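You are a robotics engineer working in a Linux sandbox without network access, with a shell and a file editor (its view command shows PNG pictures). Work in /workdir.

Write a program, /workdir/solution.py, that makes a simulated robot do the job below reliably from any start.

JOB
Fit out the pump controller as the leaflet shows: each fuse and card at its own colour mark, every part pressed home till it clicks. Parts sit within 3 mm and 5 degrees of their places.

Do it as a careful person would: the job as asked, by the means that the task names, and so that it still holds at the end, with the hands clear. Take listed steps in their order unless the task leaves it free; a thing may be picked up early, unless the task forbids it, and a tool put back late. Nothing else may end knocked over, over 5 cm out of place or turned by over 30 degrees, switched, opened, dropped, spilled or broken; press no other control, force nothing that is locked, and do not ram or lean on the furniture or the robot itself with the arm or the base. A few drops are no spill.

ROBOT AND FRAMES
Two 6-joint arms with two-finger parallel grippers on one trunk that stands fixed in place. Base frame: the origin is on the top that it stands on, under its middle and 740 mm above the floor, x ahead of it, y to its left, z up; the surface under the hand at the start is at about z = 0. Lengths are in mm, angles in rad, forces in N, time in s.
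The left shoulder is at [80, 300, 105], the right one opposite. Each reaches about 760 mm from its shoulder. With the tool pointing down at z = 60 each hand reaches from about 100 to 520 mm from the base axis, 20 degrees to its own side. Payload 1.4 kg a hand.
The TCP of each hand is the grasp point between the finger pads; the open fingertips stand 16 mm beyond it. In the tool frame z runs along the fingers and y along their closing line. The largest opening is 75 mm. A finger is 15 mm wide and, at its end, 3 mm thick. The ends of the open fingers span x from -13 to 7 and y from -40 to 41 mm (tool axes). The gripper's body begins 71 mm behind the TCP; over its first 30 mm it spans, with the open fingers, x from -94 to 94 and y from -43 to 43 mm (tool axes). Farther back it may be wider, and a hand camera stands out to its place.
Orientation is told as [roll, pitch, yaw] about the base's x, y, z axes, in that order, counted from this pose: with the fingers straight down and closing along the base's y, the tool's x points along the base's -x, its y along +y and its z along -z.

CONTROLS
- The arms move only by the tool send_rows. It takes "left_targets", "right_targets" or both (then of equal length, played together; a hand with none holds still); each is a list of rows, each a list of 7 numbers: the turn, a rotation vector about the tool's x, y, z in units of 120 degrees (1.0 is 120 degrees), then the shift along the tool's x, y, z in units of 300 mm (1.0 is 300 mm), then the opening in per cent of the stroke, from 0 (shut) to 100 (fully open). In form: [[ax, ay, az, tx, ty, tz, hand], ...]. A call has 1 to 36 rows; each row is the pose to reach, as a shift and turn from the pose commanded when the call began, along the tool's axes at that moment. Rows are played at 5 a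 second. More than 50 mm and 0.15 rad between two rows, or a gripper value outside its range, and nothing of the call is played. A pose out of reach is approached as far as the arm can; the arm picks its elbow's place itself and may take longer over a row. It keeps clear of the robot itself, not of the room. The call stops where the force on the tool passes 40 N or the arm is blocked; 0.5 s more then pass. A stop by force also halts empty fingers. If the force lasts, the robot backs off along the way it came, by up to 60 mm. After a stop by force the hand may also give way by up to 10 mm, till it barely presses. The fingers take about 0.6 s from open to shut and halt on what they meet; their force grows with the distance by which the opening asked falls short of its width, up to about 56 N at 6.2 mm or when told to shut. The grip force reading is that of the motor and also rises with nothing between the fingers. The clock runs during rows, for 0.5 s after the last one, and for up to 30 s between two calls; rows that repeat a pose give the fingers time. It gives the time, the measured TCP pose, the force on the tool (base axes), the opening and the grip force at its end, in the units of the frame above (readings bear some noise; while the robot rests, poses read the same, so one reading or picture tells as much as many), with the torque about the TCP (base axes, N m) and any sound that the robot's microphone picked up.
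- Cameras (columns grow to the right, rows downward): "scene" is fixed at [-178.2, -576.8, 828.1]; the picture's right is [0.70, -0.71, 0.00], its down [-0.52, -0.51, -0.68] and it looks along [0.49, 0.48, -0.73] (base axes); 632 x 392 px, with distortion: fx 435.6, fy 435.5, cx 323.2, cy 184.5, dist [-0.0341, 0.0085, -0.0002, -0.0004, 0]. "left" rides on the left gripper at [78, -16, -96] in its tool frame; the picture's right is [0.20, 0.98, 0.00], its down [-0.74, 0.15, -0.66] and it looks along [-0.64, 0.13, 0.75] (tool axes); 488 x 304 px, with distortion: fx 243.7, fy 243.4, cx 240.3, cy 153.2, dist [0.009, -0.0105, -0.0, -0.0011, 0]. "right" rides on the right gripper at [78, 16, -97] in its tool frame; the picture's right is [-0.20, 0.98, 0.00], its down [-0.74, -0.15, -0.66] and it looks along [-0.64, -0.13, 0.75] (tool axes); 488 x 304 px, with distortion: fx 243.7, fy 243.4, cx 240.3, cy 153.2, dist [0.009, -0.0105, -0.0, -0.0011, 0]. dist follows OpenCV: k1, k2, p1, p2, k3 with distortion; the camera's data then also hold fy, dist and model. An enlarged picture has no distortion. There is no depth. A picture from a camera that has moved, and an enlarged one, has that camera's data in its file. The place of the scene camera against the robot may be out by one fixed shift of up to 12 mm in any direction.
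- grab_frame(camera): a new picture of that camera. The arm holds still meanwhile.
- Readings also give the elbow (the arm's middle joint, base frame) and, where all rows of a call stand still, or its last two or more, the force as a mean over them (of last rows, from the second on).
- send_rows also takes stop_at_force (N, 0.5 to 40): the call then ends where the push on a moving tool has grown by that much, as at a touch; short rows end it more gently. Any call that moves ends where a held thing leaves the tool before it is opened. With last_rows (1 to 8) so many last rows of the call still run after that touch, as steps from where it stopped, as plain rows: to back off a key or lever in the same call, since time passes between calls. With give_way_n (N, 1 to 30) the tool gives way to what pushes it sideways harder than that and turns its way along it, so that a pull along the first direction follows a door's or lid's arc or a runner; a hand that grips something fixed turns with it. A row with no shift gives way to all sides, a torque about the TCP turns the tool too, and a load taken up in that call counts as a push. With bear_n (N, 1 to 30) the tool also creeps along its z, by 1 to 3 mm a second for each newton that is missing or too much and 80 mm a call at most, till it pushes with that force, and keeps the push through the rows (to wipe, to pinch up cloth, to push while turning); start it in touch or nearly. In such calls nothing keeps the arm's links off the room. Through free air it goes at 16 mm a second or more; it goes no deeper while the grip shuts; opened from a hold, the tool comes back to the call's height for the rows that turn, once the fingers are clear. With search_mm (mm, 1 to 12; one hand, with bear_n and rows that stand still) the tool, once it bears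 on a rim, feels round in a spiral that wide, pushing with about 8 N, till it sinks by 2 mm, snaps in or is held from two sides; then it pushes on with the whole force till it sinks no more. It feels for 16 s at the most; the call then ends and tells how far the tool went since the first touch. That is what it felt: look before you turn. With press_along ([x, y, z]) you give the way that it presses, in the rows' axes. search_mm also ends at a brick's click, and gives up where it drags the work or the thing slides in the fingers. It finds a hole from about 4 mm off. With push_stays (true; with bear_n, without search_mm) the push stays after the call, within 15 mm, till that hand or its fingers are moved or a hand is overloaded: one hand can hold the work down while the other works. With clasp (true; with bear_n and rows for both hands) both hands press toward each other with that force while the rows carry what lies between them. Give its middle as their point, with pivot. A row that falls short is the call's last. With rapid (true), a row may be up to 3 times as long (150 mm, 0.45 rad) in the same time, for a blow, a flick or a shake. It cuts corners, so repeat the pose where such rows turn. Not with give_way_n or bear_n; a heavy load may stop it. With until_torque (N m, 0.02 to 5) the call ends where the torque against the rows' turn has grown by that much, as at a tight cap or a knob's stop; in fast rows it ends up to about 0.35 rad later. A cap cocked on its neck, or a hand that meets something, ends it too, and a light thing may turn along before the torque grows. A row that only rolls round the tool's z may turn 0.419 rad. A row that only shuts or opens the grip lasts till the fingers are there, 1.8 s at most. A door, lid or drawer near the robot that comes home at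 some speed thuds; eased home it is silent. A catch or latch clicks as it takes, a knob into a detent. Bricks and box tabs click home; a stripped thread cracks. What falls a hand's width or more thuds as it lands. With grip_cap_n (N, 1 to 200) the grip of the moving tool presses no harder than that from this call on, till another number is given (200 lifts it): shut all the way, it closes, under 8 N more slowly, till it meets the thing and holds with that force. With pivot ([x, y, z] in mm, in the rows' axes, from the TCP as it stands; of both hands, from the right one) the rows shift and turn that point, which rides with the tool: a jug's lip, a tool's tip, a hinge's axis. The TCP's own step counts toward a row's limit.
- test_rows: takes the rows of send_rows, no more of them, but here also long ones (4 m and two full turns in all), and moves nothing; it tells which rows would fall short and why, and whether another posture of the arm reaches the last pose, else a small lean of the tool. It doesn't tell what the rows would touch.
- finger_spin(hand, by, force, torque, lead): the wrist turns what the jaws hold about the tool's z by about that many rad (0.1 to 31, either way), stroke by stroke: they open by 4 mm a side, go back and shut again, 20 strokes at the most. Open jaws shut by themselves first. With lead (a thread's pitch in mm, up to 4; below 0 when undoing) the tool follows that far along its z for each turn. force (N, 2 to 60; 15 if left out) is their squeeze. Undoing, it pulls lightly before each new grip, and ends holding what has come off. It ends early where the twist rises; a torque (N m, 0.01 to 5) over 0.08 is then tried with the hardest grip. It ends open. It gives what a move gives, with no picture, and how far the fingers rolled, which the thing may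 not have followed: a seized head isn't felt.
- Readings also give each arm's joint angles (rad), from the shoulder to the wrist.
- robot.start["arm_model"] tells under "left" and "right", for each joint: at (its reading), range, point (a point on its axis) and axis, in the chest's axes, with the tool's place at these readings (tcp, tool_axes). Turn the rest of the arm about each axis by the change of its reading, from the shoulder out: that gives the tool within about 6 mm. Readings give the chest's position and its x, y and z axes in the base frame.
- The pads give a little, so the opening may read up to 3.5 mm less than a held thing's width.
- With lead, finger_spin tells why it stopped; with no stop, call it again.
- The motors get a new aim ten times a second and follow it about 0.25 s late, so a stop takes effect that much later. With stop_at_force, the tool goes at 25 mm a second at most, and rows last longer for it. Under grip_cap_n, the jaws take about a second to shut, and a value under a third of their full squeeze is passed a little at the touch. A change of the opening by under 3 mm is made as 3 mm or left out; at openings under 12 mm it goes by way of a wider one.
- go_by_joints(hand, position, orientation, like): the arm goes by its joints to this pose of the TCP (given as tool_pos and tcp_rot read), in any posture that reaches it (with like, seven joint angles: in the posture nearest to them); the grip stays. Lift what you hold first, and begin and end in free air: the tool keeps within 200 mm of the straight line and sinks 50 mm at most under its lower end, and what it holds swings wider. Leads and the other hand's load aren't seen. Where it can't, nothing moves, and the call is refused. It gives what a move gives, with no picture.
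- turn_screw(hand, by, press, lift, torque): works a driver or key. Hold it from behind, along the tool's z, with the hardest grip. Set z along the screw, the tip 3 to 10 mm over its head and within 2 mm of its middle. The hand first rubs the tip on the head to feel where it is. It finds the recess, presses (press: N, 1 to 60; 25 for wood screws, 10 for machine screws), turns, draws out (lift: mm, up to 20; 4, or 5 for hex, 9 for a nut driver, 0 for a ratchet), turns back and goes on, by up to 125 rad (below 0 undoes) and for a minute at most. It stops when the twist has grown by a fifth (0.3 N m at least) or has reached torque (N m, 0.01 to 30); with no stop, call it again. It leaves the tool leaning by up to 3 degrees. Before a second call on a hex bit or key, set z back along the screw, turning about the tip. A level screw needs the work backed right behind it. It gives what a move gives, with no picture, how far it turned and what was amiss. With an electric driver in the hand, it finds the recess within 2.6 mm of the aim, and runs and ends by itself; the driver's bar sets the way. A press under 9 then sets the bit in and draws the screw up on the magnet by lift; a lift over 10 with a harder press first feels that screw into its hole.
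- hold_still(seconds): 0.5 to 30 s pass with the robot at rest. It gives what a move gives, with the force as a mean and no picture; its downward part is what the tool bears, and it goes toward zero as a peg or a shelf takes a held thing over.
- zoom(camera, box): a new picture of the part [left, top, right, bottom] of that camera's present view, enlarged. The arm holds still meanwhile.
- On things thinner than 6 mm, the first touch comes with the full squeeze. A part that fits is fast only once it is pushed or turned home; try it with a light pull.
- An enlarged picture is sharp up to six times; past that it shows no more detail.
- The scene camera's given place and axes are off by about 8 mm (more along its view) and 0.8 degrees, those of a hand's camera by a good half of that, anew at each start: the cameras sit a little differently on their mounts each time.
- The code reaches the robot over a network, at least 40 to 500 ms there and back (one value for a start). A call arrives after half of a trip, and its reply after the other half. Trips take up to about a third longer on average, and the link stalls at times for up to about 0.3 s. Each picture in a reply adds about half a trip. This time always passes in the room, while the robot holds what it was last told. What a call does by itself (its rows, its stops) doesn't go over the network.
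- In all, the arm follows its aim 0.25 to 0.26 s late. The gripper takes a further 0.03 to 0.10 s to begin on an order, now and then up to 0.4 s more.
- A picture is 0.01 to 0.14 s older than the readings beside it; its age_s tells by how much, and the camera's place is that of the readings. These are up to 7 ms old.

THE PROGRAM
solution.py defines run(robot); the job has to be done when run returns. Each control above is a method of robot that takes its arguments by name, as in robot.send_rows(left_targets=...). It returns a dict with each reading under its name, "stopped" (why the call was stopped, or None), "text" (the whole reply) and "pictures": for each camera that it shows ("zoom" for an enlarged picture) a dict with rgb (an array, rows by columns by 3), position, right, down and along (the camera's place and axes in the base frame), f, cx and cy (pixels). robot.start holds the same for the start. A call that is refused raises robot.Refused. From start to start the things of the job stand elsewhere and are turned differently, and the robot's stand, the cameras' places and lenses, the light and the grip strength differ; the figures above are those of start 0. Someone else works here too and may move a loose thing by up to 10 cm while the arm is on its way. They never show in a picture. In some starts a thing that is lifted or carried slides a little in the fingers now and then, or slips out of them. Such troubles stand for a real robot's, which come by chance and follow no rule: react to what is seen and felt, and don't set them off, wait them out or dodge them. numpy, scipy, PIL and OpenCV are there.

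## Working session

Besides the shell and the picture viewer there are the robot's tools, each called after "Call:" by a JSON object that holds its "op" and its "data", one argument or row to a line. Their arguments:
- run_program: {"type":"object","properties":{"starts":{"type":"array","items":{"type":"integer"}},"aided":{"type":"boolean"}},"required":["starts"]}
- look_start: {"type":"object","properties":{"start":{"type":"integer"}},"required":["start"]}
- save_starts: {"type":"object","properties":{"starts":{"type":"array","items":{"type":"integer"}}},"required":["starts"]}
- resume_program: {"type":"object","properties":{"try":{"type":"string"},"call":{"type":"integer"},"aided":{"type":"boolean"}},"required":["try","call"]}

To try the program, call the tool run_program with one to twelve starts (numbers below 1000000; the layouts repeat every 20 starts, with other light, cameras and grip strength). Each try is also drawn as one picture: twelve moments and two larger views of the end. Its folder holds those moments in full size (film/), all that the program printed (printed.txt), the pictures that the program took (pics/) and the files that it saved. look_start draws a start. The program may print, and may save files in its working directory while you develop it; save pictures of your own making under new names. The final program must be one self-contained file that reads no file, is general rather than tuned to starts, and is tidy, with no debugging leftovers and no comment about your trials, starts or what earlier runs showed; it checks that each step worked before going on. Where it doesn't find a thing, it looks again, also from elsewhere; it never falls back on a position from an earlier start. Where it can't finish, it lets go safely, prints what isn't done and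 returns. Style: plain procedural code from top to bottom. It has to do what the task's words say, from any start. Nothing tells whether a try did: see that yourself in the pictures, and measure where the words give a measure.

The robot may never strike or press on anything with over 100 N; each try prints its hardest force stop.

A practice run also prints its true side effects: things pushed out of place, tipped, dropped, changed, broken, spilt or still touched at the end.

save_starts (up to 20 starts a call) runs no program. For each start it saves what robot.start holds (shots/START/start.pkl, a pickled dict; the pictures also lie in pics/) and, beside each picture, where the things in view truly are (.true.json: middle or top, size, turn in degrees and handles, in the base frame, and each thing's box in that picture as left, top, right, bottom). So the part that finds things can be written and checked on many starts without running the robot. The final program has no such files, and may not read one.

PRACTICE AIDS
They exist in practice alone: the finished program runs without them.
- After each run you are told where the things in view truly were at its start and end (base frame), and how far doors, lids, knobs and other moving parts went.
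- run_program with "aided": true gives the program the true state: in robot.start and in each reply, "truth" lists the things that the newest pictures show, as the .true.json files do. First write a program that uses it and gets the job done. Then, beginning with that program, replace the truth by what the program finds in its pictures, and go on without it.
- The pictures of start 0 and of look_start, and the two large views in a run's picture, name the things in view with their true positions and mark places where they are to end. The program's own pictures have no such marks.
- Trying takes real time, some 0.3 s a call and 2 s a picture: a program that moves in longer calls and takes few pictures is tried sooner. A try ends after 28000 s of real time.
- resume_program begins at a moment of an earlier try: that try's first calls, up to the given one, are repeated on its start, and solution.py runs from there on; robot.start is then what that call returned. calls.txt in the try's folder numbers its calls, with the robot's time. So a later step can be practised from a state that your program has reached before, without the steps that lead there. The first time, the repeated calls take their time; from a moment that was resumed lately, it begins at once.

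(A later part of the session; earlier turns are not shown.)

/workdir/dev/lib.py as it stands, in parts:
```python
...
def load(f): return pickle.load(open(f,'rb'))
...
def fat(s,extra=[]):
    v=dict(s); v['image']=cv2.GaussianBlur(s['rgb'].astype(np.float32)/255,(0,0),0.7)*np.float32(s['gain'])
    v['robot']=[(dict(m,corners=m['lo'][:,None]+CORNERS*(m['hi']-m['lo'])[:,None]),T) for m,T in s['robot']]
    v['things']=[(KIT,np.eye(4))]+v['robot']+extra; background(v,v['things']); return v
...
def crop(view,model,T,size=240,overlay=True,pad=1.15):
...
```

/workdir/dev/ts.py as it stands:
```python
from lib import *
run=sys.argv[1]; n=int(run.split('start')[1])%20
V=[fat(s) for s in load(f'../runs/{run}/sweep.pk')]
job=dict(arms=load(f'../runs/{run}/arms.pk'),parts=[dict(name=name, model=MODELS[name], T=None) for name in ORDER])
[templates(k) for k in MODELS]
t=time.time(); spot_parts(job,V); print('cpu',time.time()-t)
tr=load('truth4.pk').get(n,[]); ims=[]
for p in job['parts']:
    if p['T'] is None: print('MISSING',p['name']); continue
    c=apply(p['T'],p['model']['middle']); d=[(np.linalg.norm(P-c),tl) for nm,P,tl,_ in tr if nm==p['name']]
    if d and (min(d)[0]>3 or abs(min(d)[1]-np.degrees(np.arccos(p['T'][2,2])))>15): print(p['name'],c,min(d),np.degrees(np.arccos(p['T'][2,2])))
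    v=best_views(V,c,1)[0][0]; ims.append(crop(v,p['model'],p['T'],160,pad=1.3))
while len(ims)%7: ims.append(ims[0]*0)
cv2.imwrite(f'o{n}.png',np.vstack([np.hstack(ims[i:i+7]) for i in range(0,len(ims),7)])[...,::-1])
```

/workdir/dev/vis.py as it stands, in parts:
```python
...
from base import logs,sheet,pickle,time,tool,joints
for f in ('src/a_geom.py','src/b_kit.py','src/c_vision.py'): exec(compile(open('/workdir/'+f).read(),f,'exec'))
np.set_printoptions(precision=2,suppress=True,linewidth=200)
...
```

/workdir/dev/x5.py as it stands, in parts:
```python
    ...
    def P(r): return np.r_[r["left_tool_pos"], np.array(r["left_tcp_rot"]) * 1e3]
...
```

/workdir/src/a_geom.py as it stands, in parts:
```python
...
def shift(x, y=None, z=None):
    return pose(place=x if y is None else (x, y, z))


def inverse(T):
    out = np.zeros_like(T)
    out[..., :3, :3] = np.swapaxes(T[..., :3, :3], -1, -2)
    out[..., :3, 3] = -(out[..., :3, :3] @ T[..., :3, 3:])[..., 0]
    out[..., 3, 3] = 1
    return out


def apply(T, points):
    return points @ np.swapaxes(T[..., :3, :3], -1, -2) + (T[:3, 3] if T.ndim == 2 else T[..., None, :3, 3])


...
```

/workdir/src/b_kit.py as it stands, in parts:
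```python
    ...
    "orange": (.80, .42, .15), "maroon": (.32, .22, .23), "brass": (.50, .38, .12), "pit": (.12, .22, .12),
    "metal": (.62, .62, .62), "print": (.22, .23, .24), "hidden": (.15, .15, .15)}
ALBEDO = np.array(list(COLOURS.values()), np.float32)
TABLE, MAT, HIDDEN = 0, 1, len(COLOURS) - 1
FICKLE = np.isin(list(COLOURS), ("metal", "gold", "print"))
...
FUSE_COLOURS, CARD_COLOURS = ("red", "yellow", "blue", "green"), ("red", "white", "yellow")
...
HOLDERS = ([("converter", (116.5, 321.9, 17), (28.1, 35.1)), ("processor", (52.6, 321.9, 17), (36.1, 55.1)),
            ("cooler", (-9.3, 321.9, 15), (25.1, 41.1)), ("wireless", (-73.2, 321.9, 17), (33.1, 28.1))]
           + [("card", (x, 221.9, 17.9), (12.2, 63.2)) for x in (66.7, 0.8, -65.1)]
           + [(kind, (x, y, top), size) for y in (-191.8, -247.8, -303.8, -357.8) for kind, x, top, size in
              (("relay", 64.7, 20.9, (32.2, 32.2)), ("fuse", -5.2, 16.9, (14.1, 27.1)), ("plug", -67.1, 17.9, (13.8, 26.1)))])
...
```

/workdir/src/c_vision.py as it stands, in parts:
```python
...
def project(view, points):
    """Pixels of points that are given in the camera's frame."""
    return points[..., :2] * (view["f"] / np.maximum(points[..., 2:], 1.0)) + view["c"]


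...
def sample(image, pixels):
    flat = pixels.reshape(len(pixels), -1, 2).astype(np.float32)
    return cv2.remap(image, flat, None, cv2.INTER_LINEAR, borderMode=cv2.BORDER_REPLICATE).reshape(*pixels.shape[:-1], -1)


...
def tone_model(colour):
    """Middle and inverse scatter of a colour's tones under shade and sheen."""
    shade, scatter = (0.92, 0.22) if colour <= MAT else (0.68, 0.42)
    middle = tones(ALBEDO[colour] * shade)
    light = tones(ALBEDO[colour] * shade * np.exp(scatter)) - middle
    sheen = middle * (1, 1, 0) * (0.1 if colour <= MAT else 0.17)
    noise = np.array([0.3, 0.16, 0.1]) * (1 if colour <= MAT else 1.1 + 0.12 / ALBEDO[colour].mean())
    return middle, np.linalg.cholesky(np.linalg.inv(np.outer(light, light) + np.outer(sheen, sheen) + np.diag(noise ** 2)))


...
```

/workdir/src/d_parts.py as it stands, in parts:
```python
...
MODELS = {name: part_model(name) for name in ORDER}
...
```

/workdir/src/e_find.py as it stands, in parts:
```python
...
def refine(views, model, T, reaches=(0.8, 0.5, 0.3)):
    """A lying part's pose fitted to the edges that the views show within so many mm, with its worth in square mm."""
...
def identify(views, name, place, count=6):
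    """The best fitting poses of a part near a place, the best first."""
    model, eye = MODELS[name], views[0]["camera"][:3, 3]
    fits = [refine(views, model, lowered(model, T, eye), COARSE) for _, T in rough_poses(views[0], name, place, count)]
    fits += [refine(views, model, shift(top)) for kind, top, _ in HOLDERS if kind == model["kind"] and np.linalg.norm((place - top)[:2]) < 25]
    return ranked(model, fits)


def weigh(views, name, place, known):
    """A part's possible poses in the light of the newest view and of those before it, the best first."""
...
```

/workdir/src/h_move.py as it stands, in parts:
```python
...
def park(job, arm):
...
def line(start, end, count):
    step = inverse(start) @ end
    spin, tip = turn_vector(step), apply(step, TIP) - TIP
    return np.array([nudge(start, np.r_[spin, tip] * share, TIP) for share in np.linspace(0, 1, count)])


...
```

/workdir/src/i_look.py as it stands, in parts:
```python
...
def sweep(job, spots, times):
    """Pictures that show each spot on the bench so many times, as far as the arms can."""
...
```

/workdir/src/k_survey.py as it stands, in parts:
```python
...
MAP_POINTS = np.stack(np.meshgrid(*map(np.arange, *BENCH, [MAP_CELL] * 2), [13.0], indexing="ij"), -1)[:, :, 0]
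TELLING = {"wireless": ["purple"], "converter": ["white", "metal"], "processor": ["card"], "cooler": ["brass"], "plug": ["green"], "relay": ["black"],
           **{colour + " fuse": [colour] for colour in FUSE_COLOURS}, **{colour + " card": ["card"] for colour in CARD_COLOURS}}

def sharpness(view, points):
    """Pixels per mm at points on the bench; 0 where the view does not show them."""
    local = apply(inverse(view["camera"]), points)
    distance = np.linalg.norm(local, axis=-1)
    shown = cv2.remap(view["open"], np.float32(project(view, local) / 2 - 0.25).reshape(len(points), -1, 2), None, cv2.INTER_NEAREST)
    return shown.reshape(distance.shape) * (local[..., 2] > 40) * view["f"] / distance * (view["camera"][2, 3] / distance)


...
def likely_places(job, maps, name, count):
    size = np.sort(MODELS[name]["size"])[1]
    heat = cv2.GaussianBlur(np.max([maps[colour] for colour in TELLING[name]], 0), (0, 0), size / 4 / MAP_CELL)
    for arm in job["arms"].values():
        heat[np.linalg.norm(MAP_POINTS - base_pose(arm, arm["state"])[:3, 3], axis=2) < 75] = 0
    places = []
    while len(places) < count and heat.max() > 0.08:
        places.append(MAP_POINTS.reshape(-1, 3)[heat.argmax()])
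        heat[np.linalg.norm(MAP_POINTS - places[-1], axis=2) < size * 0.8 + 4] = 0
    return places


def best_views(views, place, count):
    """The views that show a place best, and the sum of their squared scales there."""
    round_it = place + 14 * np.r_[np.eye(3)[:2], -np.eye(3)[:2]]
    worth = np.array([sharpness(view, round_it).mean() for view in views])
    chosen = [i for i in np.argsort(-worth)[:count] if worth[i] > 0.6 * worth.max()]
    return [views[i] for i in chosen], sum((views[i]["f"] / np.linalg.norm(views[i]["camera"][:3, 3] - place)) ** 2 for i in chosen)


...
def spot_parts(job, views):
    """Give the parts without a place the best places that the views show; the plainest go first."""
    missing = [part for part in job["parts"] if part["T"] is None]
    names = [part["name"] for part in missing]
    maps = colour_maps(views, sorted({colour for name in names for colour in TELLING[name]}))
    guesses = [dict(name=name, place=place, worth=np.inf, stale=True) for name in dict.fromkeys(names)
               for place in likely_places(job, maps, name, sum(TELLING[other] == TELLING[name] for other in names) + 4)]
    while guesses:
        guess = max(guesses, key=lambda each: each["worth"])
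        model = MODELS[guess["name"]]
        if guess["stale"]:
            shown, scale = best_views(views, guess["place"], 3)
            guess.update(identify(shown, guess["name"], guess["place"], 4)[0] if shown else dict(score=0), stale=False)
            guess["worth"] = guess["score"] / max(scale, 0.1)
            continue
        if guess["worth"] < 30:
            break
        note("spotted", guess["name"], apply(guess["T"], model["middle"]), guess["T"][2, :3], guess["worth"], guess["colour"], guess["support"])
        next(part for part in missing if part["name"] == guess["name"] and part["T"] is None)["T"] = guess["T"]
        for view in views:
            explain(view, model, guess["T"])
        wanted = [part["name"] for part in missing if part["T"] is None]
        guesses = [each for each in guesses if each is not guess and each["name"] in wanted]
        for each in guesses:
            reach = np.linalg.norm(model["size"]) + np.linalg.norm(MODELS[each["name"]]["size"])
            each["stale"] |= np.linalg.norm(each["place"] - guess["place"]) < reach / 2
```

View /workdir/dev/o.png

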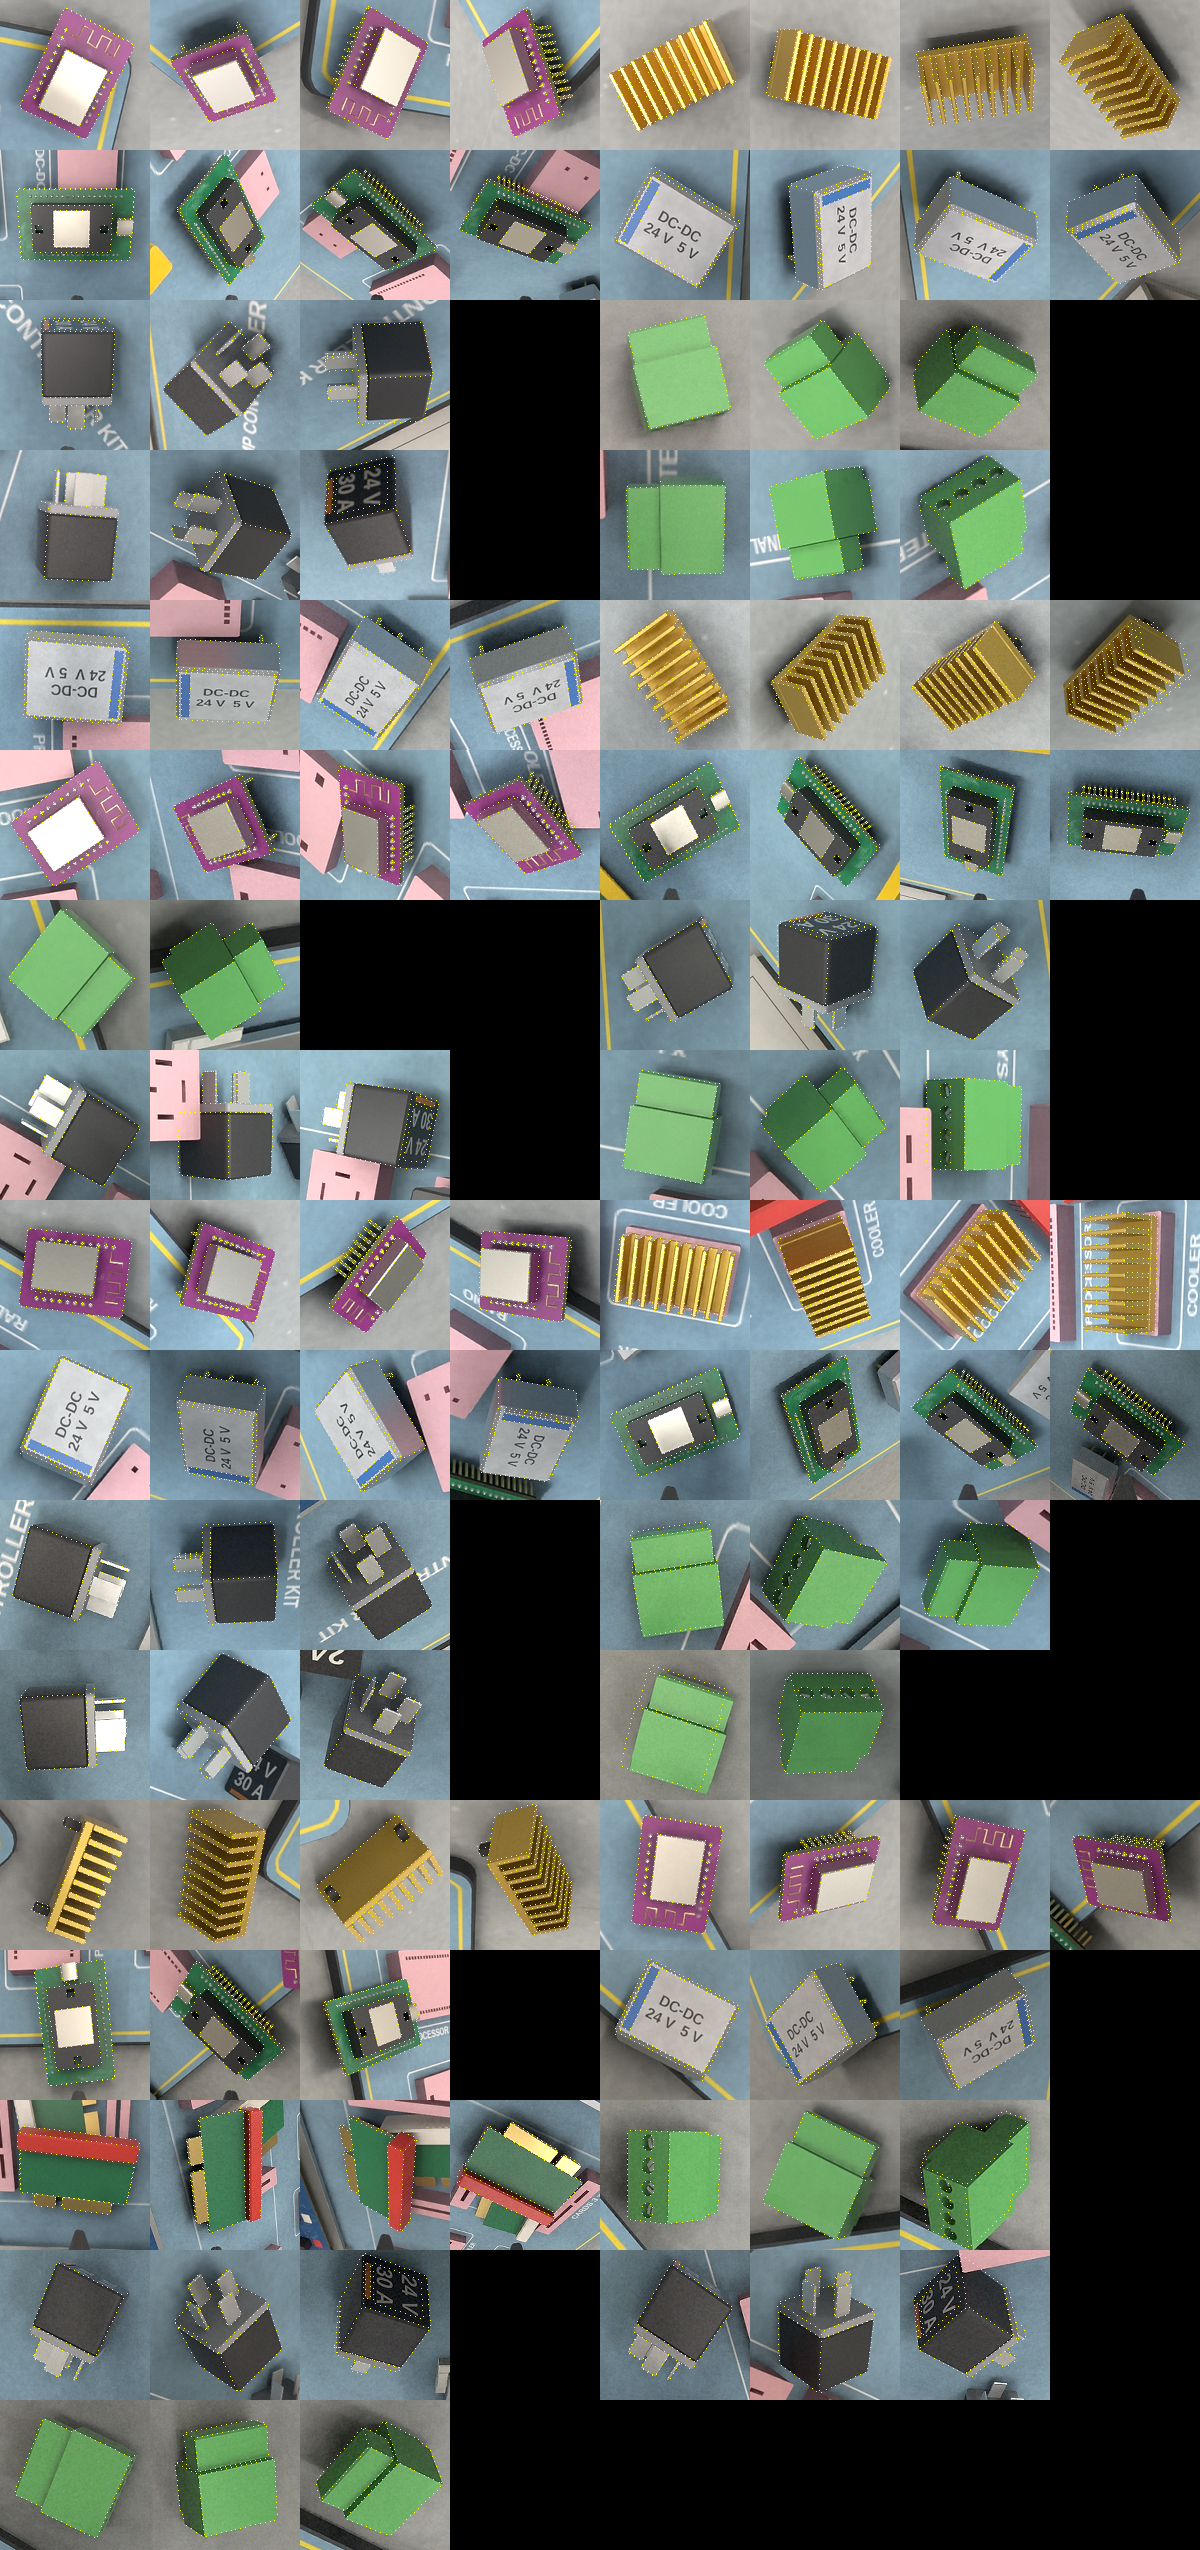

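```bash
cd /workdir; python - <<'E'
p='src/k_survey.py'; s=open(p).read()
s=s.replace('''            shown, scale = best_views(views, guess["place"], 3)
            guess.update(identify(shown, guess["name"], guess["place"], 4)[0] if shown else dict(score=0), stale=False)
            guess["worth"] = guess["score"] / max(scale, 0.1)
            continue
        if guess["worth"] < 30:
''','''            shown = best_views(views, guess["place"], 2)
            fits = [fit for fit in identify(shown, guess["name"], guess["place"], 4) if fit["colour"] > 0.3] if shown else []
            guess.update(fits[0] if fits else dict(worth=0), stale=False)
            continue
        if guess["worth"] < 100:
''')
s=s.replace('''    """The views that show a place best, and the sum of their squared scales there."""
    round_it = place + 14 * np.r_[np.eye(3)[:2], -np.eye(3)[:2]]
    worth = np.array([sharpness(view, round_it).mean() for view in views])
    chosen = [i for i in np.argsort(-worth)[:count] if worth[i] > 0.6 * worth.max()]
    return [views[i] for i in chosen], sum((views[i]["f"] / np.linalg.norm(views[i]["camera"][:3, 3] - place)) ** 2 for i in chosen)
''','''    round_it = place + 7 * np.array(list(itertools.product(range(-2, 3), range(-2, 3), [0])))
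    worth = np.array([scales.mean() * np.mean(scales > 0) ** 3 for scales in (sharpness(view, round_it) for view in views)])
    return [views[i] for i in np.argsort(-worth)[:count] if worth[i] > 0.5 * worth.max()]
''')
s=s.replace('''    for arm in job["arms"].values():
        heat[''','''    heat[(MAP_POINTS[..., 0] > 212) & (np.abs(MAP_POINTS[..., 1]) < 250)] = 0
    for arm in job["arms"].values():
        heat[''').replace("for other in names) + 4)]","for other in names) + 3)]")
open(p,'w').write(s)
E
cd dev; sed -i 's/best_views(V,c,1)\[0\]\[0\]/best_views(V,c,1)[0]/' ts.py; (python ts.py 010_start12 | tail -n +12;  python ts.py 010_start4| tail -n +12) > a.txt & (python ts.py 010_start2| tail -n +12; python ts.py 010_start8| tail -n +12) > b.txt; wait; cat a.txt b.txt | cut -c1-130 | sed 's/   0    0.0 p0 spotted//'
```

```text
 wireless [-26.35 382.04  16.68] [0.02 0.04 1.  ] 1760.37 1.02 0.62
 relay [  63.69 -357.05   37.47] [ 0.05 -0.07 -1.  ] 1650.21 1.71 0.55
 converter [161.8  375.02  20.7 ] [-0.06 -0.16 -0.99] 1568.71 1.50 0.39
 plug [-137.21 -110.83    8.82] [0.76 0.08 0.65] 1515.70 2.90 0.45
 plug [   8.51 -441.59    8.53] [ 0.98  0.02 -0.19] 771.12 2.76 0.26
cpu 21.62191867828369
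converter [161.8  375.02  20.7 ] (np.float64(2.7063160601151157), 0) 170.2916876964052
MISSING yellow fuse
MISSING blue fuse
MISSING plug
relay [  63.69 -357.05   37.47] (np.float64(8.619045036694278), 0) 175.0437109389505
 blue fuse [  21.95 -361.78   10.97] [ 1.    0.04 -0.02] 1907.73 2.63 0.63
 green fuse [ -46.24 -253.19   11.22] [-0.99 -0.11 -0.12] 1716.87 2.18 0.60
 yellow fuse [  10.82 -217.69   11.82] [0.99 0.04 0.15] 1427.56 2.01 0.71
 plug [  19.19 -294.42   15.27] [ 1.    0.   -0.04] 798.59 2.61 0.57
 plug [-123.13 -149.85   19.81] [ 0.02  0.08 -1.  ] 577.02 2.67 0.21
 plug [ -82.75 -441.9    12.6 ] [ 0.19  0.14 -0.97] 292.74 1.56 0.11
cpu 19.41413187980652
converter [ 38.7  368.14  19.51] (np.float64(3.497650467938445), 0) 168.07437625702116
plug [-123.13 -149.85   19.81] (np.float64(5.990103011308312), 90) 175.3352635634449
plug [ -82.75 -441.9    12.6 ] (np.float64(8.079611389774431), 90) 166.35383233592995
relay [  94.   -265.24   28.48] (np.float64(9.789499755737525), 90) 175.41772342268317
MISSING relay
MISSING red card
 green fuse [  21.86 -255.5    10.43] [-1.   -0.04 -0.09] 1872.66 2.44 0.62
 plug [  47.38 -410.89    7.58] [ 1.    0.03 -0.03] 1734.61 2.80 0.33
 red fuse [ -27.25 -300.04   10.16] [ 0.98 -0.15  0.1 ] 1188.22 1.61 0.67
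 plug [-150.02 -343.54    9.59] [0.95 0.31 0.06] 726.25 2.48 0.25
 plug [-162.23 -207.89   11.95] [ 0.11  0.02 -0.99] 628.09 1.87 0.26
 plug [ -95.73 -232.87   19.2 ] [-0.01 -0.01 -1.  ] 471.27 2.45 0.29
cpu 19.24854803085327
MISSING blue fuse
plug [-150.02 -343.54    9.59] (np.float64(3.3128714247341637), 90) 86.83091942723861
plug [-162.23 -207.89   11.95] (np.float64(6.847989784036014), 90) 173.44451038360825
plug [ -95.73 -232.87   19.2 ] (np.float64(6.331169003690896), 90) 178.8121395605673
MISSING red card
 yellow fuse [  15.15 -194.07   11.99] [-1.   -0.01 -0.02] 1834.09 2.32 0.70
 plug [-152.22 -354.11    6.7 ] [ 0.98 -0.19  0.03] 1804.53 2.49 0.35
 green fuse [ -94.74 -313.15   11.77] [-1.   -0.02 -0.01] 1483.44 2.56 0.71
 plug [ -28.71 -189.23   15.73] [ 0.99 -0.01 -0.13] 1160.18 2.29 0.39
 plug [-160.11 -251.     11.39] [0.06 0.99 0.09] 825.44 1.70 0.13
 blue fuse [  49.2  -453.78    3.33] [1.   0.04 0.07] 797.75 2.21 0.64
cpu 20.687751054763794
MISSING converter
plug [-160.11 -251.     11.39] (np.float64(6.981540282983078), 90) 84.58666670299445
relay [144.85 310.64  27.06] (np.float64(332.2252831655364), 90) 167.94376295252803
MISSING yellow card
```

```bash
cd /workdir/dev; cat > t.py <<'E'
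from lib import *
ims=[]
for n in (12,4,2,8):
    V=[fat(s) for s in load(f'../runs/010_start{n}/sweep.pk')]
    tot=0;w=1e-3;cov=0
    for v in V:
        s=sharpness(v,MAP_POINTS); ww=s[...,None]**8; px=project(v,apply(inverse(v['camera']),MAP_POINTS))
        tot=tot+ww*sample(v['image'],px); w=w+ww; cov=cov+(s>0.6)
    im=np.uint8(np.clip(tot/w,0,1)*255)[::-1,::-1]; c=cv2.applyColorMap(np.uint8(np.clip(cov,0,5)*50),cv2.COLORMAP_JET)[::-1,::-1,::-1]
    ims.append(np.hstack([cv2.resize(im,None,fx=2,fy=2),cv2.resize(c,None,fx=1,fy=2)])); print(n,len(V),sum(v['fixed'] for v in V))
cv2.imwrite('o.png',np.vstack(ims)[...,::-1])
E
python t.py
```

```text
12 30 30
4 30 29
2 30 30
8 30 30
```

View /workdir/dev/o.png

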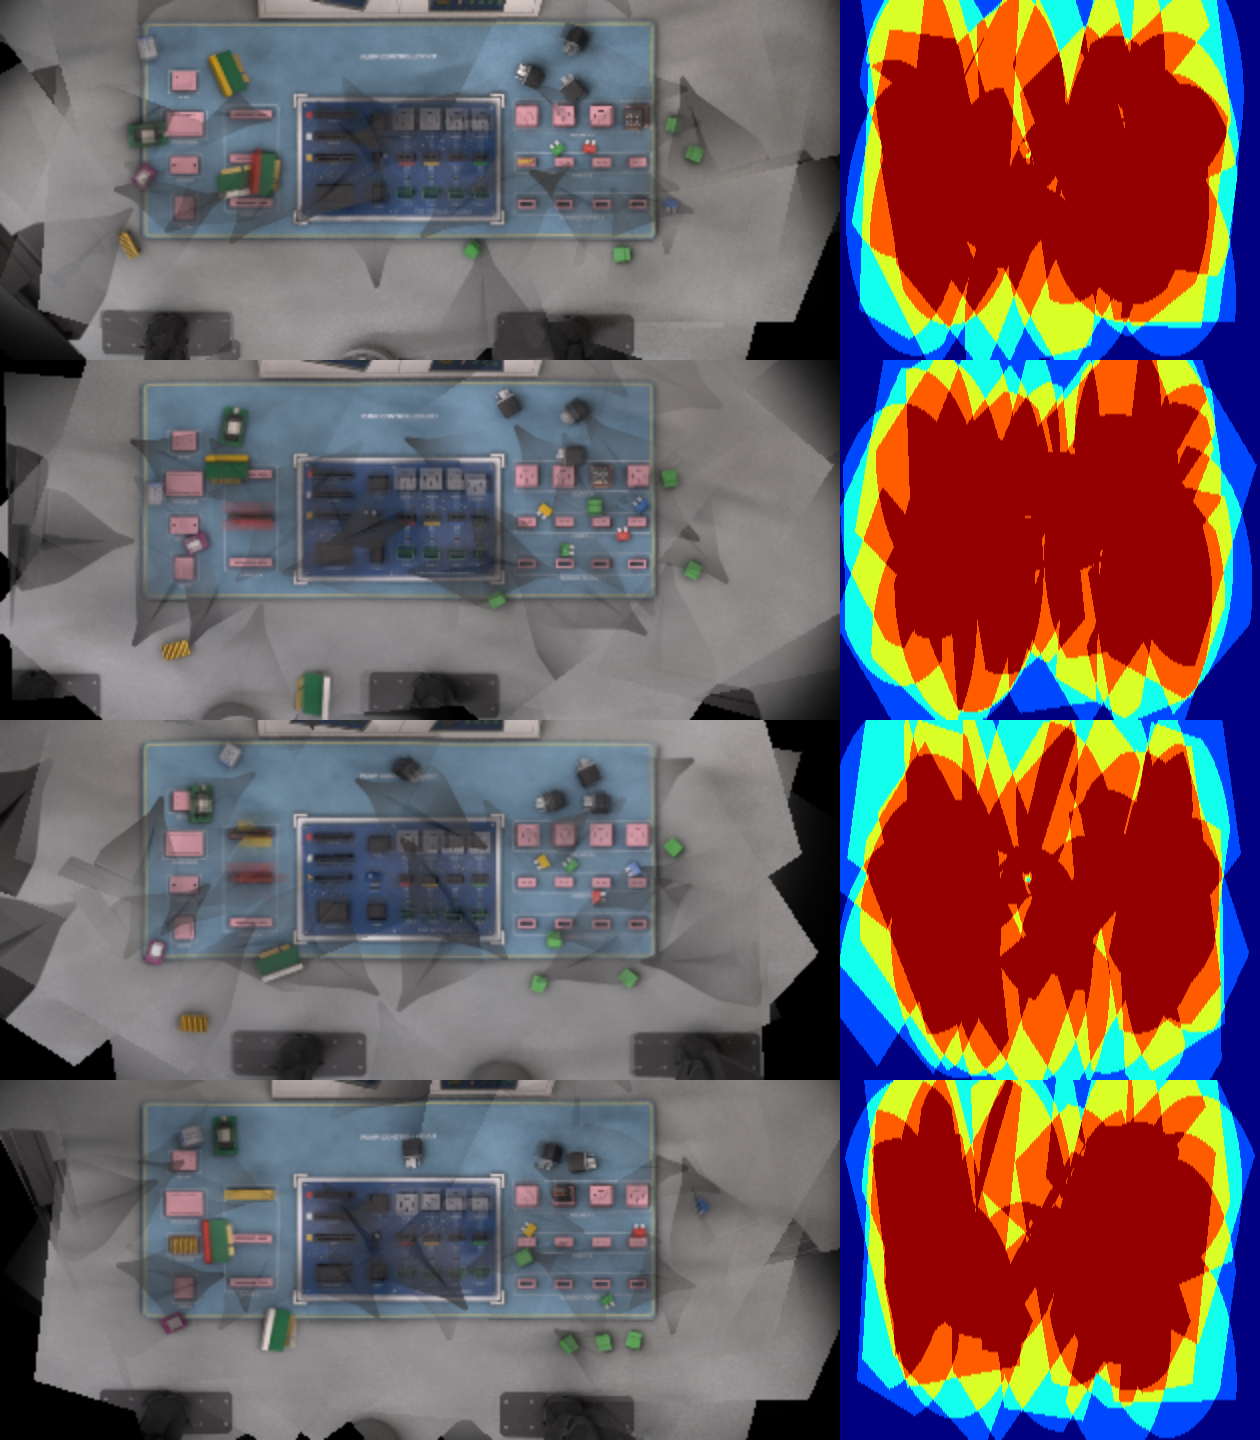

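```bash
cd /workdir; python - <<'E'
p='dev/lib.py'; s=open(p).read()
s=s.replace("[(dict(m,corners=","[(dict(m,colour=m['colour']*0+HIDDEN,corners=")
open(p,'w').write(s)
p='src/k_survey.py'; s=open(p).read()
s=s.replace('''**{colour + " card": ["card"] for colour in CARD_COLOURS}}''','''**{colour + " card": ["card"] for colour in CARD_COLOURS}}''')
s=s.replace('''    guesses = [dict(name=name, place=place, worth=np.inf, stale=True) for name in dict.fromkeys(names)
               for place in likely_places(job, maps, name, sum(TELLING[other] == TELLING[name] for other in names) + 3)]
''','''    guesses = []
    for name in dict.fromkeys(names):
        guesses += [dict(name=name, place=place, T=None) for place in likely_places(job, maps, name, sum(TELLING[other] == TELLING[name] for other in names) + 3)]
        guesses += [dict(name=name, place=np.array(top), T=shift(top), holder=True) for kind, top, _ in HOLDERS if kind == MODELS[name]["kind"]]
    guesses = [dict(guess, worth=np.inf, stale=True) for guess in guesses]
''')
s=s.replace('''            fits = [fit for fit in identify(shown, guess["name"], guess["place"], 4) if fit["colour"] > 0.3] if shown else []
''','''            fits = shown and ([refine(shown, model, shift(guess["place"]))] if "holder" in guess else identify(shown, guess["name"], guess["place"], 4))
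            fits = [fit for fit in fits if fit["colour"] > 0.3]
''').replace("place=place, T=None)","place=place)").replace("T=shift(top), holder=True","holder=True")
open(p,'w').write(s)
E
cd dev; cat > run4.sh <<'E'
(python ts.py 010_start12 | tail -n +14;  python ts.py 010_start4| tail -n +14) > a.txt & (python ts.py 010_start2| tail -n +14; python ts.py 010_start8| tail -n +14) > b.txt; wait; cat a.txt b.txt | cut -c1-130 | sed 's/   0    0.0 p0 spotted//'
E
bash run4.sh
```

```text
 green fuse [  16.99 -236.36   10.11] [-1.    0.05 -0.06] 2150.20 2.64 0.67
 red fuse [  19.25 -286.26   11.1 ] [-0.98  0.17 -0.12] 1986.34 2.17 0.71
 plug [   7.26 -442.59    7.85] [ 1.    0.01 -0.1 ] 1870.04 2.72 0.34
 blue fuse [ -70.86 -408.48    2.79] [1.   0.01 0.01] 1855.57 2.01 0.66
 converter [163.88 376.13  18.79] [ 0.13  0.03 -0.99] 1547.88 1.21 0.46
 yellow fuse [  -4.83 -191.94   19.58] [ 0.   -0.01  1.  ] 1238.38 1.17 0.67
cpu 21.960970163345337
converter [163.88 376.13  18.79] (np.float64(2.331075607639387), 0) 172.0389986370778
relay [  64.97 -357.33   40.89] (np.float64(11.905518252948792), 0) 176.14686529509183
 plug [-121.18 -147.17   15.52] [ 1.    0.04 -0.04] 2107.72 2.72 0.41
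 yellow fuse [  11.27 -217.68   10.48] [ 0.98 -0.06  0.2 ] 1983.14 2.25 0.72
 red fuse [ -21.44 -335.24   10.54] [-1.   -0.03 -0.09] 1935.90 1.84 0.74
 blue fuse [  21.97 -361.76   10.95] [-1.   -0.03 -0.03] 1921.80 2.62 0.64
 green fuse [ -46.27 -253.21   11.15] [ 0.99  0.13 -0.06] 1717.68 2.17 0.59
 plug [ -75.88 -441.92    7.58] [0.99 0.06 0.13] 1531.77 2.60 0.27
cpu 19.58829379081726
relay [  64.85 -304.11   41.85] (np.float64(12.852175245972088), 0) 169.78403694919095
relay [  93.93 -264.75   27.25] (np.float64(8.563805374128842), 90) 178.00745729423187
 red fuse [ -27.1  -300.24   11.15] [ 0.96 -0.02  0.29] 2139.97 1.95 0.70
 plug [-157.72 -209.66    7.57] [ 1.    0.   -0.02] 2107.39 2.76 0.42
 plug [-147.46 -343.31    8.36] [ 1.   -0.04 -0.01] 1998.99 2.53 0.43
 green fuse [  21.86 -255.5    10.43] [-1.   -0.04 -0.09] 1872.66 2.44 0.62
 plug [  45.19 -412.16   10.09] [ 0.98 -0.12 -0.19] 1868.14 2.62 0.42
 blue fuse [  13.67 -349.88   10.58] [-1.   0.  -0.1] 1447.07 1.74 0.56
cpu 19.025694608688354
red fuse [ -27.1  -300.24   11.15] (np.float64(0.30198496996565255), 90) 73.41007610032035
plug [  45.19 -412.16   10.09] (np.float64(3.57889437499095), 90) 100.89159058040131
 plug [ -29.15 -187.86   14.85] [ 1.    0.02 -0.01] 2614.90 2.64 0.53
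 green fuse [ -94.73 -313.12   11.58] [-1.   -0.01 -0.02] 2539.76 2.52 0.70
 red fuse [  12.97 -360.75   11.23] [1.   0.03 0.08] 2233.42 2.33 0.69
 yellow fuse [  15.15 -194.07   11.99] [-1.   -0.01 -0.02] 1834.09 2.32 0.70
 blue fuse [  49.1  -453.66    3.71] [-1.    0.03 -0.05] 1809.25 1.99 0.69
 plug [-153.06 -352.62    6.93] [ 0.98  0.02 -0.18] 1779.37 2.77 0.28
cpu 20.518989086151123
```

```bash
cd /workdir/dev; cat > th.py <<'E'
from lib import *
rows=[]
for run in sorted(glob.glob('../runs/01[23]*/hand.pk')):
    H=load(run); last=None
    for i,(nm,v,T) in enumerate(H):
        if nm!=last and i+1<len(H) and H[i+1][0]==nm and nm.split()[-1] in sys.argv[1]:
            model=MODELS[nm]; P=apply(H[i+1][2],model['middle']); V=[]; known=[]; line=[]
            for s in (v,H[i+1][1]):
                V.append(fat(s)); F=weigh(V,nm,P+(2,-2,0),known); known=[f['T'] for f in F[:4]]
                line.append('%s w%4.0f m%4.0f %s c%.1f s%.2f'%(F[0]['T'][2,:3],F[0]['worth'],F[0]['worth']-F[1]['worth'],F[1]['T'][2,:3].round(),F[0]['colour'],F[0]['support']))
            print(run[8:19],nm[:9],P.round(),' | '.join(line),flush=True)
            rows.append(np.hstack([crop(v,model,refine([v],model,F[0]['T'])['T'],150) for v in V]))
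        last=nm
while len(rows)%4: rows.append(rows[0]*0)
cv2.imwrite('o.png',np.vstack([np.hstack(rows[i:i+4]) for i in range(0,len(rows),4)])[...,::-1])
E
python th.py relay,fuse,card; cd ..; python - <<'E'
p='src/c_vision.py'; s=open(p).read()
s=s.replace("(0.92, 0.22) if colour <= MAT else (0.68, 0.42)","(0.92, 0.22) if colour <= MAT else (0.68, 0.8 if FICKLE[colour] else 0.42)")
open(p,'w').write(s)
p='src/b_kit.py'; s=open(p).read()
s=s.replace('"print": (.22, .23, .24)','"print": (.40, .40, .41)')
open(p,'w').write(s)
E
cd dev; python th.py relay,fuse,card
```

```text
012_start17 yellow fu [  -5. -192.   19.] [ 0.01 -0.01  1.  ] w 432 m 151 [-0.  0. -1.] c1.4 s0.49 | [0.01 0.01 1.  ] w 431 m 181 [-0.  0. -1.] c1.4 s0.54
012_start17 green fus [  -5. -247.   19.] [0.01 0.01 1.  ] w 433 m 139 [ 0. -0. -1.] c1.6 s0.57 | [0.01 0.03 1.  ] w 463 m 170 [-0. -0. -1.] c1.7 s0.58
012_start18 relay [  65. -248.   29.] [0.01 0.04 1.  ] w2484 m 633 [ 0.  0. -1.] c1.8 s0.42 | [-0.01 -0.    1.  ] w2889 m 735 [0. 0. 1.] c1.9 s0.44
012_start5/ relay [  65. -358.   27.] [-0.02 -0.04 -1.  ] w2215 m  13 [ 0. -0. -1.] c2.4 s0.40 | [-0.01  0.01  1.  ] w2154 m 183 [-0. -0.  1.] c2.0 s0.43
012_start7/ yellow fu [  -5. -192.   19.] [ 0. -0.  1.] w 478 m 107 [-0.  0. -1.] c1.5 s0.53 | [0.04 0.01 1.  ] w 447 m 128 [-0.  0. -1.] c1.9 s0.63
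012_start7/ red card [  1. 223.  32.] [0.04 0.01 1.  ] w4322 m 866 [-0. -0.  1.] c2.8 s0.71 | [0.04 0.03 1.  ] w3485 m 440 [-0. -0.  1.] c2.8 s0.61
012_start8/ relay [  65. -248.   28.] [ 0.1  -0.04 -0.99] w2128 m  22 [ 0.  0. -1.] c2.2 s0.49 | [-0.   -0.05  1.  ] w2709 m 521 [0. 0. 1.] c2.0 s0.46
013_start17 yellow fu [  -5. -192.   19.] [-0.07  0.17  0.98] w 288 m  56 [ 0. -1. -1.] c0.8 s0.48 | [-0.01 -0.    1.  ] w 336 m 175 [ 0. -1. -1.] c1.1 s0.52
013_start17 green fus [  -5. -247.   19.] [0.01 0.01 1.  ] w 439 m 115 [ 0. -0. -1.] c1.6 s0.56 | [0.01 0.02 1.  ] w 465 m 158 [0. 1. 0.] c1.7 s0.58
013_start18 relay [  65. -248.   29.] [0.03 0.03 1.  ] w2241 m 173 [ 0. -0. -1.] c1.6 s0.45 | [-0.    0.02  1.  ] w2868 m 801 [ 0. -0.  1.] c1.9 s0.46
013_start7/ yellow fu [  -5. -192.   19.] [-0.06  0.01  1.  ] w 368 m  22 [ 0. -0.  1.] c1.5 s0.58 | [-0.13  0.08  0.99] w 389 m 139 [0. 1. 0.] c1.8 s0.54
012_start17 yellow fu [  -5. -192.   19.] [ 0.01 -0.01  1.  ] w 432 m 151 [-0.  0. -1.] c1.4 s0.49 | [0.01 0.01 1.  ] w 431 m 182 [-0.  0. -1.] c1.4 s0.54
012_start17 green fus [  -5. -247.   19.] [0.01 0.01 1.  ] w 433 m 140 [ 0. -0. -1.] c1.6 s0.57 | [0.01 0.03 1.  ] w 463 m 171 [-0. -0. -1.] c1.7 s0.58
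012_start18 relay [  65. -248.   29.] [0.01 0.04 1.  ] w3101 m 804 [ 0. -0.  1.] c2.4 s0.42 | [-0.01 -0.    1.  ] w3309 m 839 [0. 0. 1.] c2.3 s0.44
012_start5/ relay [  65. -358.   27.] [ 0.01 -0.01  1.  ] w2326 m 180 [ 0. -0. -1.] c1.9 s0.35 | [-0.01  0.01  1.  ] w2484 m 175 [-0. -0.  1.] c2.3 s0.43
012_start7/ yellow fu [  -5. -192.   19.] [ 0. -0.  1.] w 478 m 108 [-0.  0. -1.] c1.5 s0.53 | [0.04 0.01 1.  ] w 447 m 128 [-0.  0. -1.] c1.9 s0.63
012_start7/ red card [  1. 223.  32.] [0.04 0.01 1.  ] w4322 m 866 [-0. -0.  1.] c2.8 s0.71 | [0.04 0.03 1.  ] w3485 m 440 [-0. -0.  1.] c2.8 s0.61
012_start8/ relay [  65. -248.   28.] [-0.04 -0.02  1.  ] w2287 m 146 [-0. -0.  1.] c2.1 s0.45 | [-0.   -0.05  1.  ] w3034 m 564 [0. 0. 1.] c2.3 s0.46
013_start17 yellow fu [  -5. -192.   19.] [-0.07  0.17  0.98] w 288 m  57 [ 0. -1. -1.] c0.8 s0.48 | [-0.01 -0.    1.  ] w 336 m 176 [ 0. -1. -1.] c1.1 s0.52
013_start17 green fus [  -5. -247.   19.] [0.01 0.01 1.  ] w 439 m 116 [ 0. -0. -1.] c1.6 s0.56 | [0.01 0.02 1.  ] w 465 m 158 [0. 1. 0.] c1.7 s0.58
013_start18 relay [  65. -248.   29.] [0.03 0.03 1.  ] w2972 m 760 [-0. -0.  1.] c2.2 s0.45 | [-0.    0.02  1.  ] w3363 m 893 [ 0. -0.  1.] c2.4 s0.46
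013_start7/ yellow fu [  -5. -192.   19.] [-0.06  0.01  1.  ] w 368 m  22 [ 0. -0.  1.] c1.5 s0.58 | [-0.13  0.08  0.99] w 389 m 139 [0. 1. 0.] c1.8 s0.54
```

```bash
cd /workdir
for s in 17 18 38 4 5 7 8 27; do echo "== $s"; grep -E "touch rot|sunk rot|WIGGLE" runs/013_start$s/notes.txt | python -c "
import sys,re
out=[];nm=''
for l in sys.stdin:
    p=[float(x) for x in re.search(r'pos \[(.*?)\]',l).group(1).split()]
    if 'touch' in l: t=p
    elif 'WIGGLE' in l:
        n=l.split('WIGGLE')[1].split('rot')[0].strip()[:-2]
        if n!=nm: out.append('\n  '+n+':'); nm=n
    else: out.append('(%.1f %.1f>%.1f%s)'%((t[0]**2+t[1]**2)**.5,t[2],p[2],'S' if 'snap' in l else ''))
print(*out)"; done; grep -h -E "push rot|bear [0-9]+ rot" runs/011_start{7,8,5}/notes.txt | cut -c17-140 | head -30
```

```text
== 17

  yellow fuse: (2.1 7.9>6.8) (1.4 7.1>0.6) (0.4 7.2>5.8) (2.8 7.8>7.0) (2.7 7.8>6.8) (1.6 7.8>6.8) (0.5 7.4>5.8) (0.2 7.3>5.3) (0.4 6.9>4.6) (0.5 7.2>0.7) (2.4 8.0>7.2) (1.3 7.2>-1.0S) 
  green fuse: (2.5 7.6>6.7) (0.4 6.7>0.7) (1.0 7.2>5.8) (1.1 6.8>5.5) (1.7 7.7>6.7) (0.8 7.0>0.7) (0.8 7.1>5.6) (1.3 7.3>5.4) (1.3 7.2>4.9) (0.9 6.8>-0.2) (0.7 6.8>6.0) (0.6 6.8>-1.1S)
== 18

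  wireless: (0.4 6.6>0.9) (2.2 7.0>5.9) (1.0 6.7>4.9) (1.3 6.9>4.3) (1.7 7.9>2.8) (0.9 8.4>5.7) (1.4 7.0>4.7) (0.7 7.4>3.4) (1.2 7.2>1.4) (0.9 7.2>5.6) (2.2 6.9>5.5) (2.4 7.4>-0.4S) 
  relay: (10.3 21.3>21.5) (8.8 28.4>28.4) (3.5 29.7>28.7) (3.1 30.1>30.1) (3.8 30.1>29.8) (4.1 29.4>29.1) (3.1 29.7>29.4) (2.9 29.4>28.4) (3.2 29.5>29.2) (3.1 29.5>29.1) (2.7 30.4>29.9) (2.1 32.3>32.2)
== 38

  processor: (1.2 6.1>3.1) (0.4 6.3>4.6) (0.7 6.2>4.7) (1.2 7.0>2.7) (1.9 6.2>5.3) (0.5 7.0>5.2) (0.9 6.2>4.6) (0.6 6.3>3.0) (1.5 7.6>2.9) (1.2 6.4>5.1) (0.6 6.2>4.5) (1.9 7.6>2.9) 
  cooler: (1.2 7.0>2.3) (1.9 8.8>8.5) (2.0 8.5>3.2) (2.8 8.9>7.8) (0.6 6.1>3.5) (2.5 7.2>4.2) (1.6 6.9>6.4) (4.1 7.4>6.9) (0.8 6.1>0.0) (1.1 6.1>4.8) (2.2 5.7>4.7) (1.4 6.7>-0.6)
== 4

== 5

  converter: (2.4 7.6>6.6) (1.2 7.6>5.1) (1.7 7.5>5.2) (1.6 7.3>6.6) (0.6 6.3>3.7) (0.4 6.3>0.8) (1.7 6.5>5.4) (0.2 6.8>5.0) (0.8 6.2>3.2) (0.5 5.8>0.0) (1.9 18.8>5.1) (2.0 7.4>5.0)
== 7

  yellow fuse: (1.1 7.0>6.3) (2.1 8.0>7.4) (0.7 7.0>5.3) (2.8 8.2>7.1) (2.0 8.4>7.8) (0.3 7.1>6.0) (1.1 7.7>5.3) (2.3 7.8>6.9) (1.2 7.6>6.3) (2.1 7.6>7.3) (0.8 7.5>5.0) (1.5 8.0>5.5)
== 8

  converter: (1.6 8.1>6.2) (4.1 7.8>5.9) (0.3 7.2>6.0) (2.6 7.2>6.3) (1.4 7.7>6.7) (4.6 8.0>5.9) (3.3 7.7>5.1) (1.2 7.8>6.7) (4.9 7.5>6.0) (1.3 6.6>1.8) (3.2 6.8>5.8) (1.5 6.7>0.8)
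== 27

bear 5 rot [-0.45 -0.36 -0.05] pos [-0.19  0.41  5.18] [-0.4, 1.3, 4.7] 13.80 [] {} None
bear 12 rot [-1.37 -0.59 -0.07] pos [-0.22 -0.05  3.54] [1.6, -1.1, 12.2] 13.80 [] {} None
bear 20 rot [-2.05 -0.7   0.14] pos [-0.16 -0.76 -1.73] [3.1, -0.1, 18.4] 13.80 ['heard: snap'] {'heard': 'snap'} None
bear 30 rot [-3.15 -0.7   0.11] pos [-1.21 -0.41 -4.34] [0.8, 3.3, 28.1] 13.80 [] {} None
push rot [0.05 0.08 0.17] pos [-0.43  0.95  9.84] [0.4, -0.2, 0.5] 4.20 [] {} None
push rot [ 0.22 -0.09  0.16] pos [0.25 1.59 7.59] [0.4, 0.5, 1.3] 4.20 [] {} None
push rot [ 0.21 -0.21  0.16] pos [0.32 1.77 5.78] [0.6, 0.0, 3.0] 4.20 [] {} None
push rot [ 0.32 -0.39  0.15] pos [0.2  1.5  4.65] [0.8, 0.1, 5.5] 4.20 [] {} None
push rot [ 0.2  -0.5   0.03] pos [0.37 0.45 2.27] [0.6, 1.9, 7.8] 4.20 [] {} None
push rot [-0.06 -1.02 -0.08] pos [ 0.66  0.3  -1.43] [-0.4, 1.3, 12.7] 4.20 ['heard: snap'] {'heard': 'snap'} None
push rot [-0.14 -1.31 -0.09] pos [ 0.8   0.25 -2.14] [0.1, 1.8, 18.3] 4.20 [] {} None
bear 5 rot [-0.05 -0.1   0.1 ] pos [-0.19 -0.03  5.48] [3.1, -2.7, 5.7] 10.40 [] {} None
bear 12 rot [-0.66 -0.78  0.18] pos [-0.18 -0.02  2.44] [1.7, -3.2, 10.8] 10.40 [] {} None
bear 20 rot [-0.84 -2.58 -0.07] pos [-0.44 -0.11 -1.89] [-2.1, -2.1, 18.0] 10.40 ['heard: snap'] {'heard': 'snap'} None
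bear 30 rot [-0.99 -3.64 -0.17] pos [-0.81  0.32 -4.22] [-5.7, -1.2, 26.6] 10.40 [] {} None
push rot [-0.25 -0.26  0.11] pos [ 1.17 -1.22 10.62] [-0.1, 0.1, -0.4] 36.80 [] {} None
push rot [-0.35 -0.32  0.11] pos [ 1.43 -1.68  8.49] [0.3, -0.1, 0.6] 36.80 [] {} None
push rot [-0.47 -0.33  0.11] pos [ 1.54 -1.95  7.95] [1.7, -2.1, 4.8] 36.80 [] {} None
push rot [-0.47 -0.32 -0.  ] pos [ 1.17 -2.14  7.65] [2.7, -1.9, 8.8] 36.80 [] {} None
push rot [-0.51 -0.45 -0.01] pos [ 0.95 -2.46  6.93] [4.0, -0.7, 12.2] 36.80 [] {} None
push rot [-1.   -0.88 -0.01] pos [ 0.97 -2.7   6.18] [2.2, -0.9, 16.5] 36.80 [] {} None
push rot [-1.43 -1.31 -0.02] pos [ 0.8  -2.92  5.24] [2.4, -0.1, 21.5] 36.80 [] {} None
push rot [-0.1   0.03  0.03] pos [ 0.44 -0.68  9.98] [0.1, 0.9, 0.9] 0.00 [] {} None
push rot [0.02 0.14 0.03] pos [-0.2  -0.28  6.16] [0.4, -0.5, 0.6] 0.00 [] {} None
push rot [-0.04  0.14  0.09] pos [-0.51 -0.36  0.46] [0.2, 0.0, 1.2] 0.00 [] {} None
push rot [-0.21  0.03  0.04] pos [ 0.57 -1.38 -4.43] [0.5, -0.2, -0.4] 0.00 [] {} None
push rot [-0.11  0.02  0.15] pos [ -0.25  -1.19 -13.15] [0.1, -0.5, 1.4] 0.00 [] {} None
push rot [-0.11  0.02  0.04] pos [ -0.68  -1.85 -22.69] [1.2, -0.2, 0.9] 0.00 [] {} None
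push rot [-0.22 -0.09  0.04] pos [ -0.25  -2.27 -32.52] [-0.5, 0.2, 0.6] 0.00 [] {} None
bear 5 rot [-0.01 -0.57 -0.42] pos [ 0.84 -0.86  7.48] [1.7, -2.4, 6.8] 20.90 [] {} None
```

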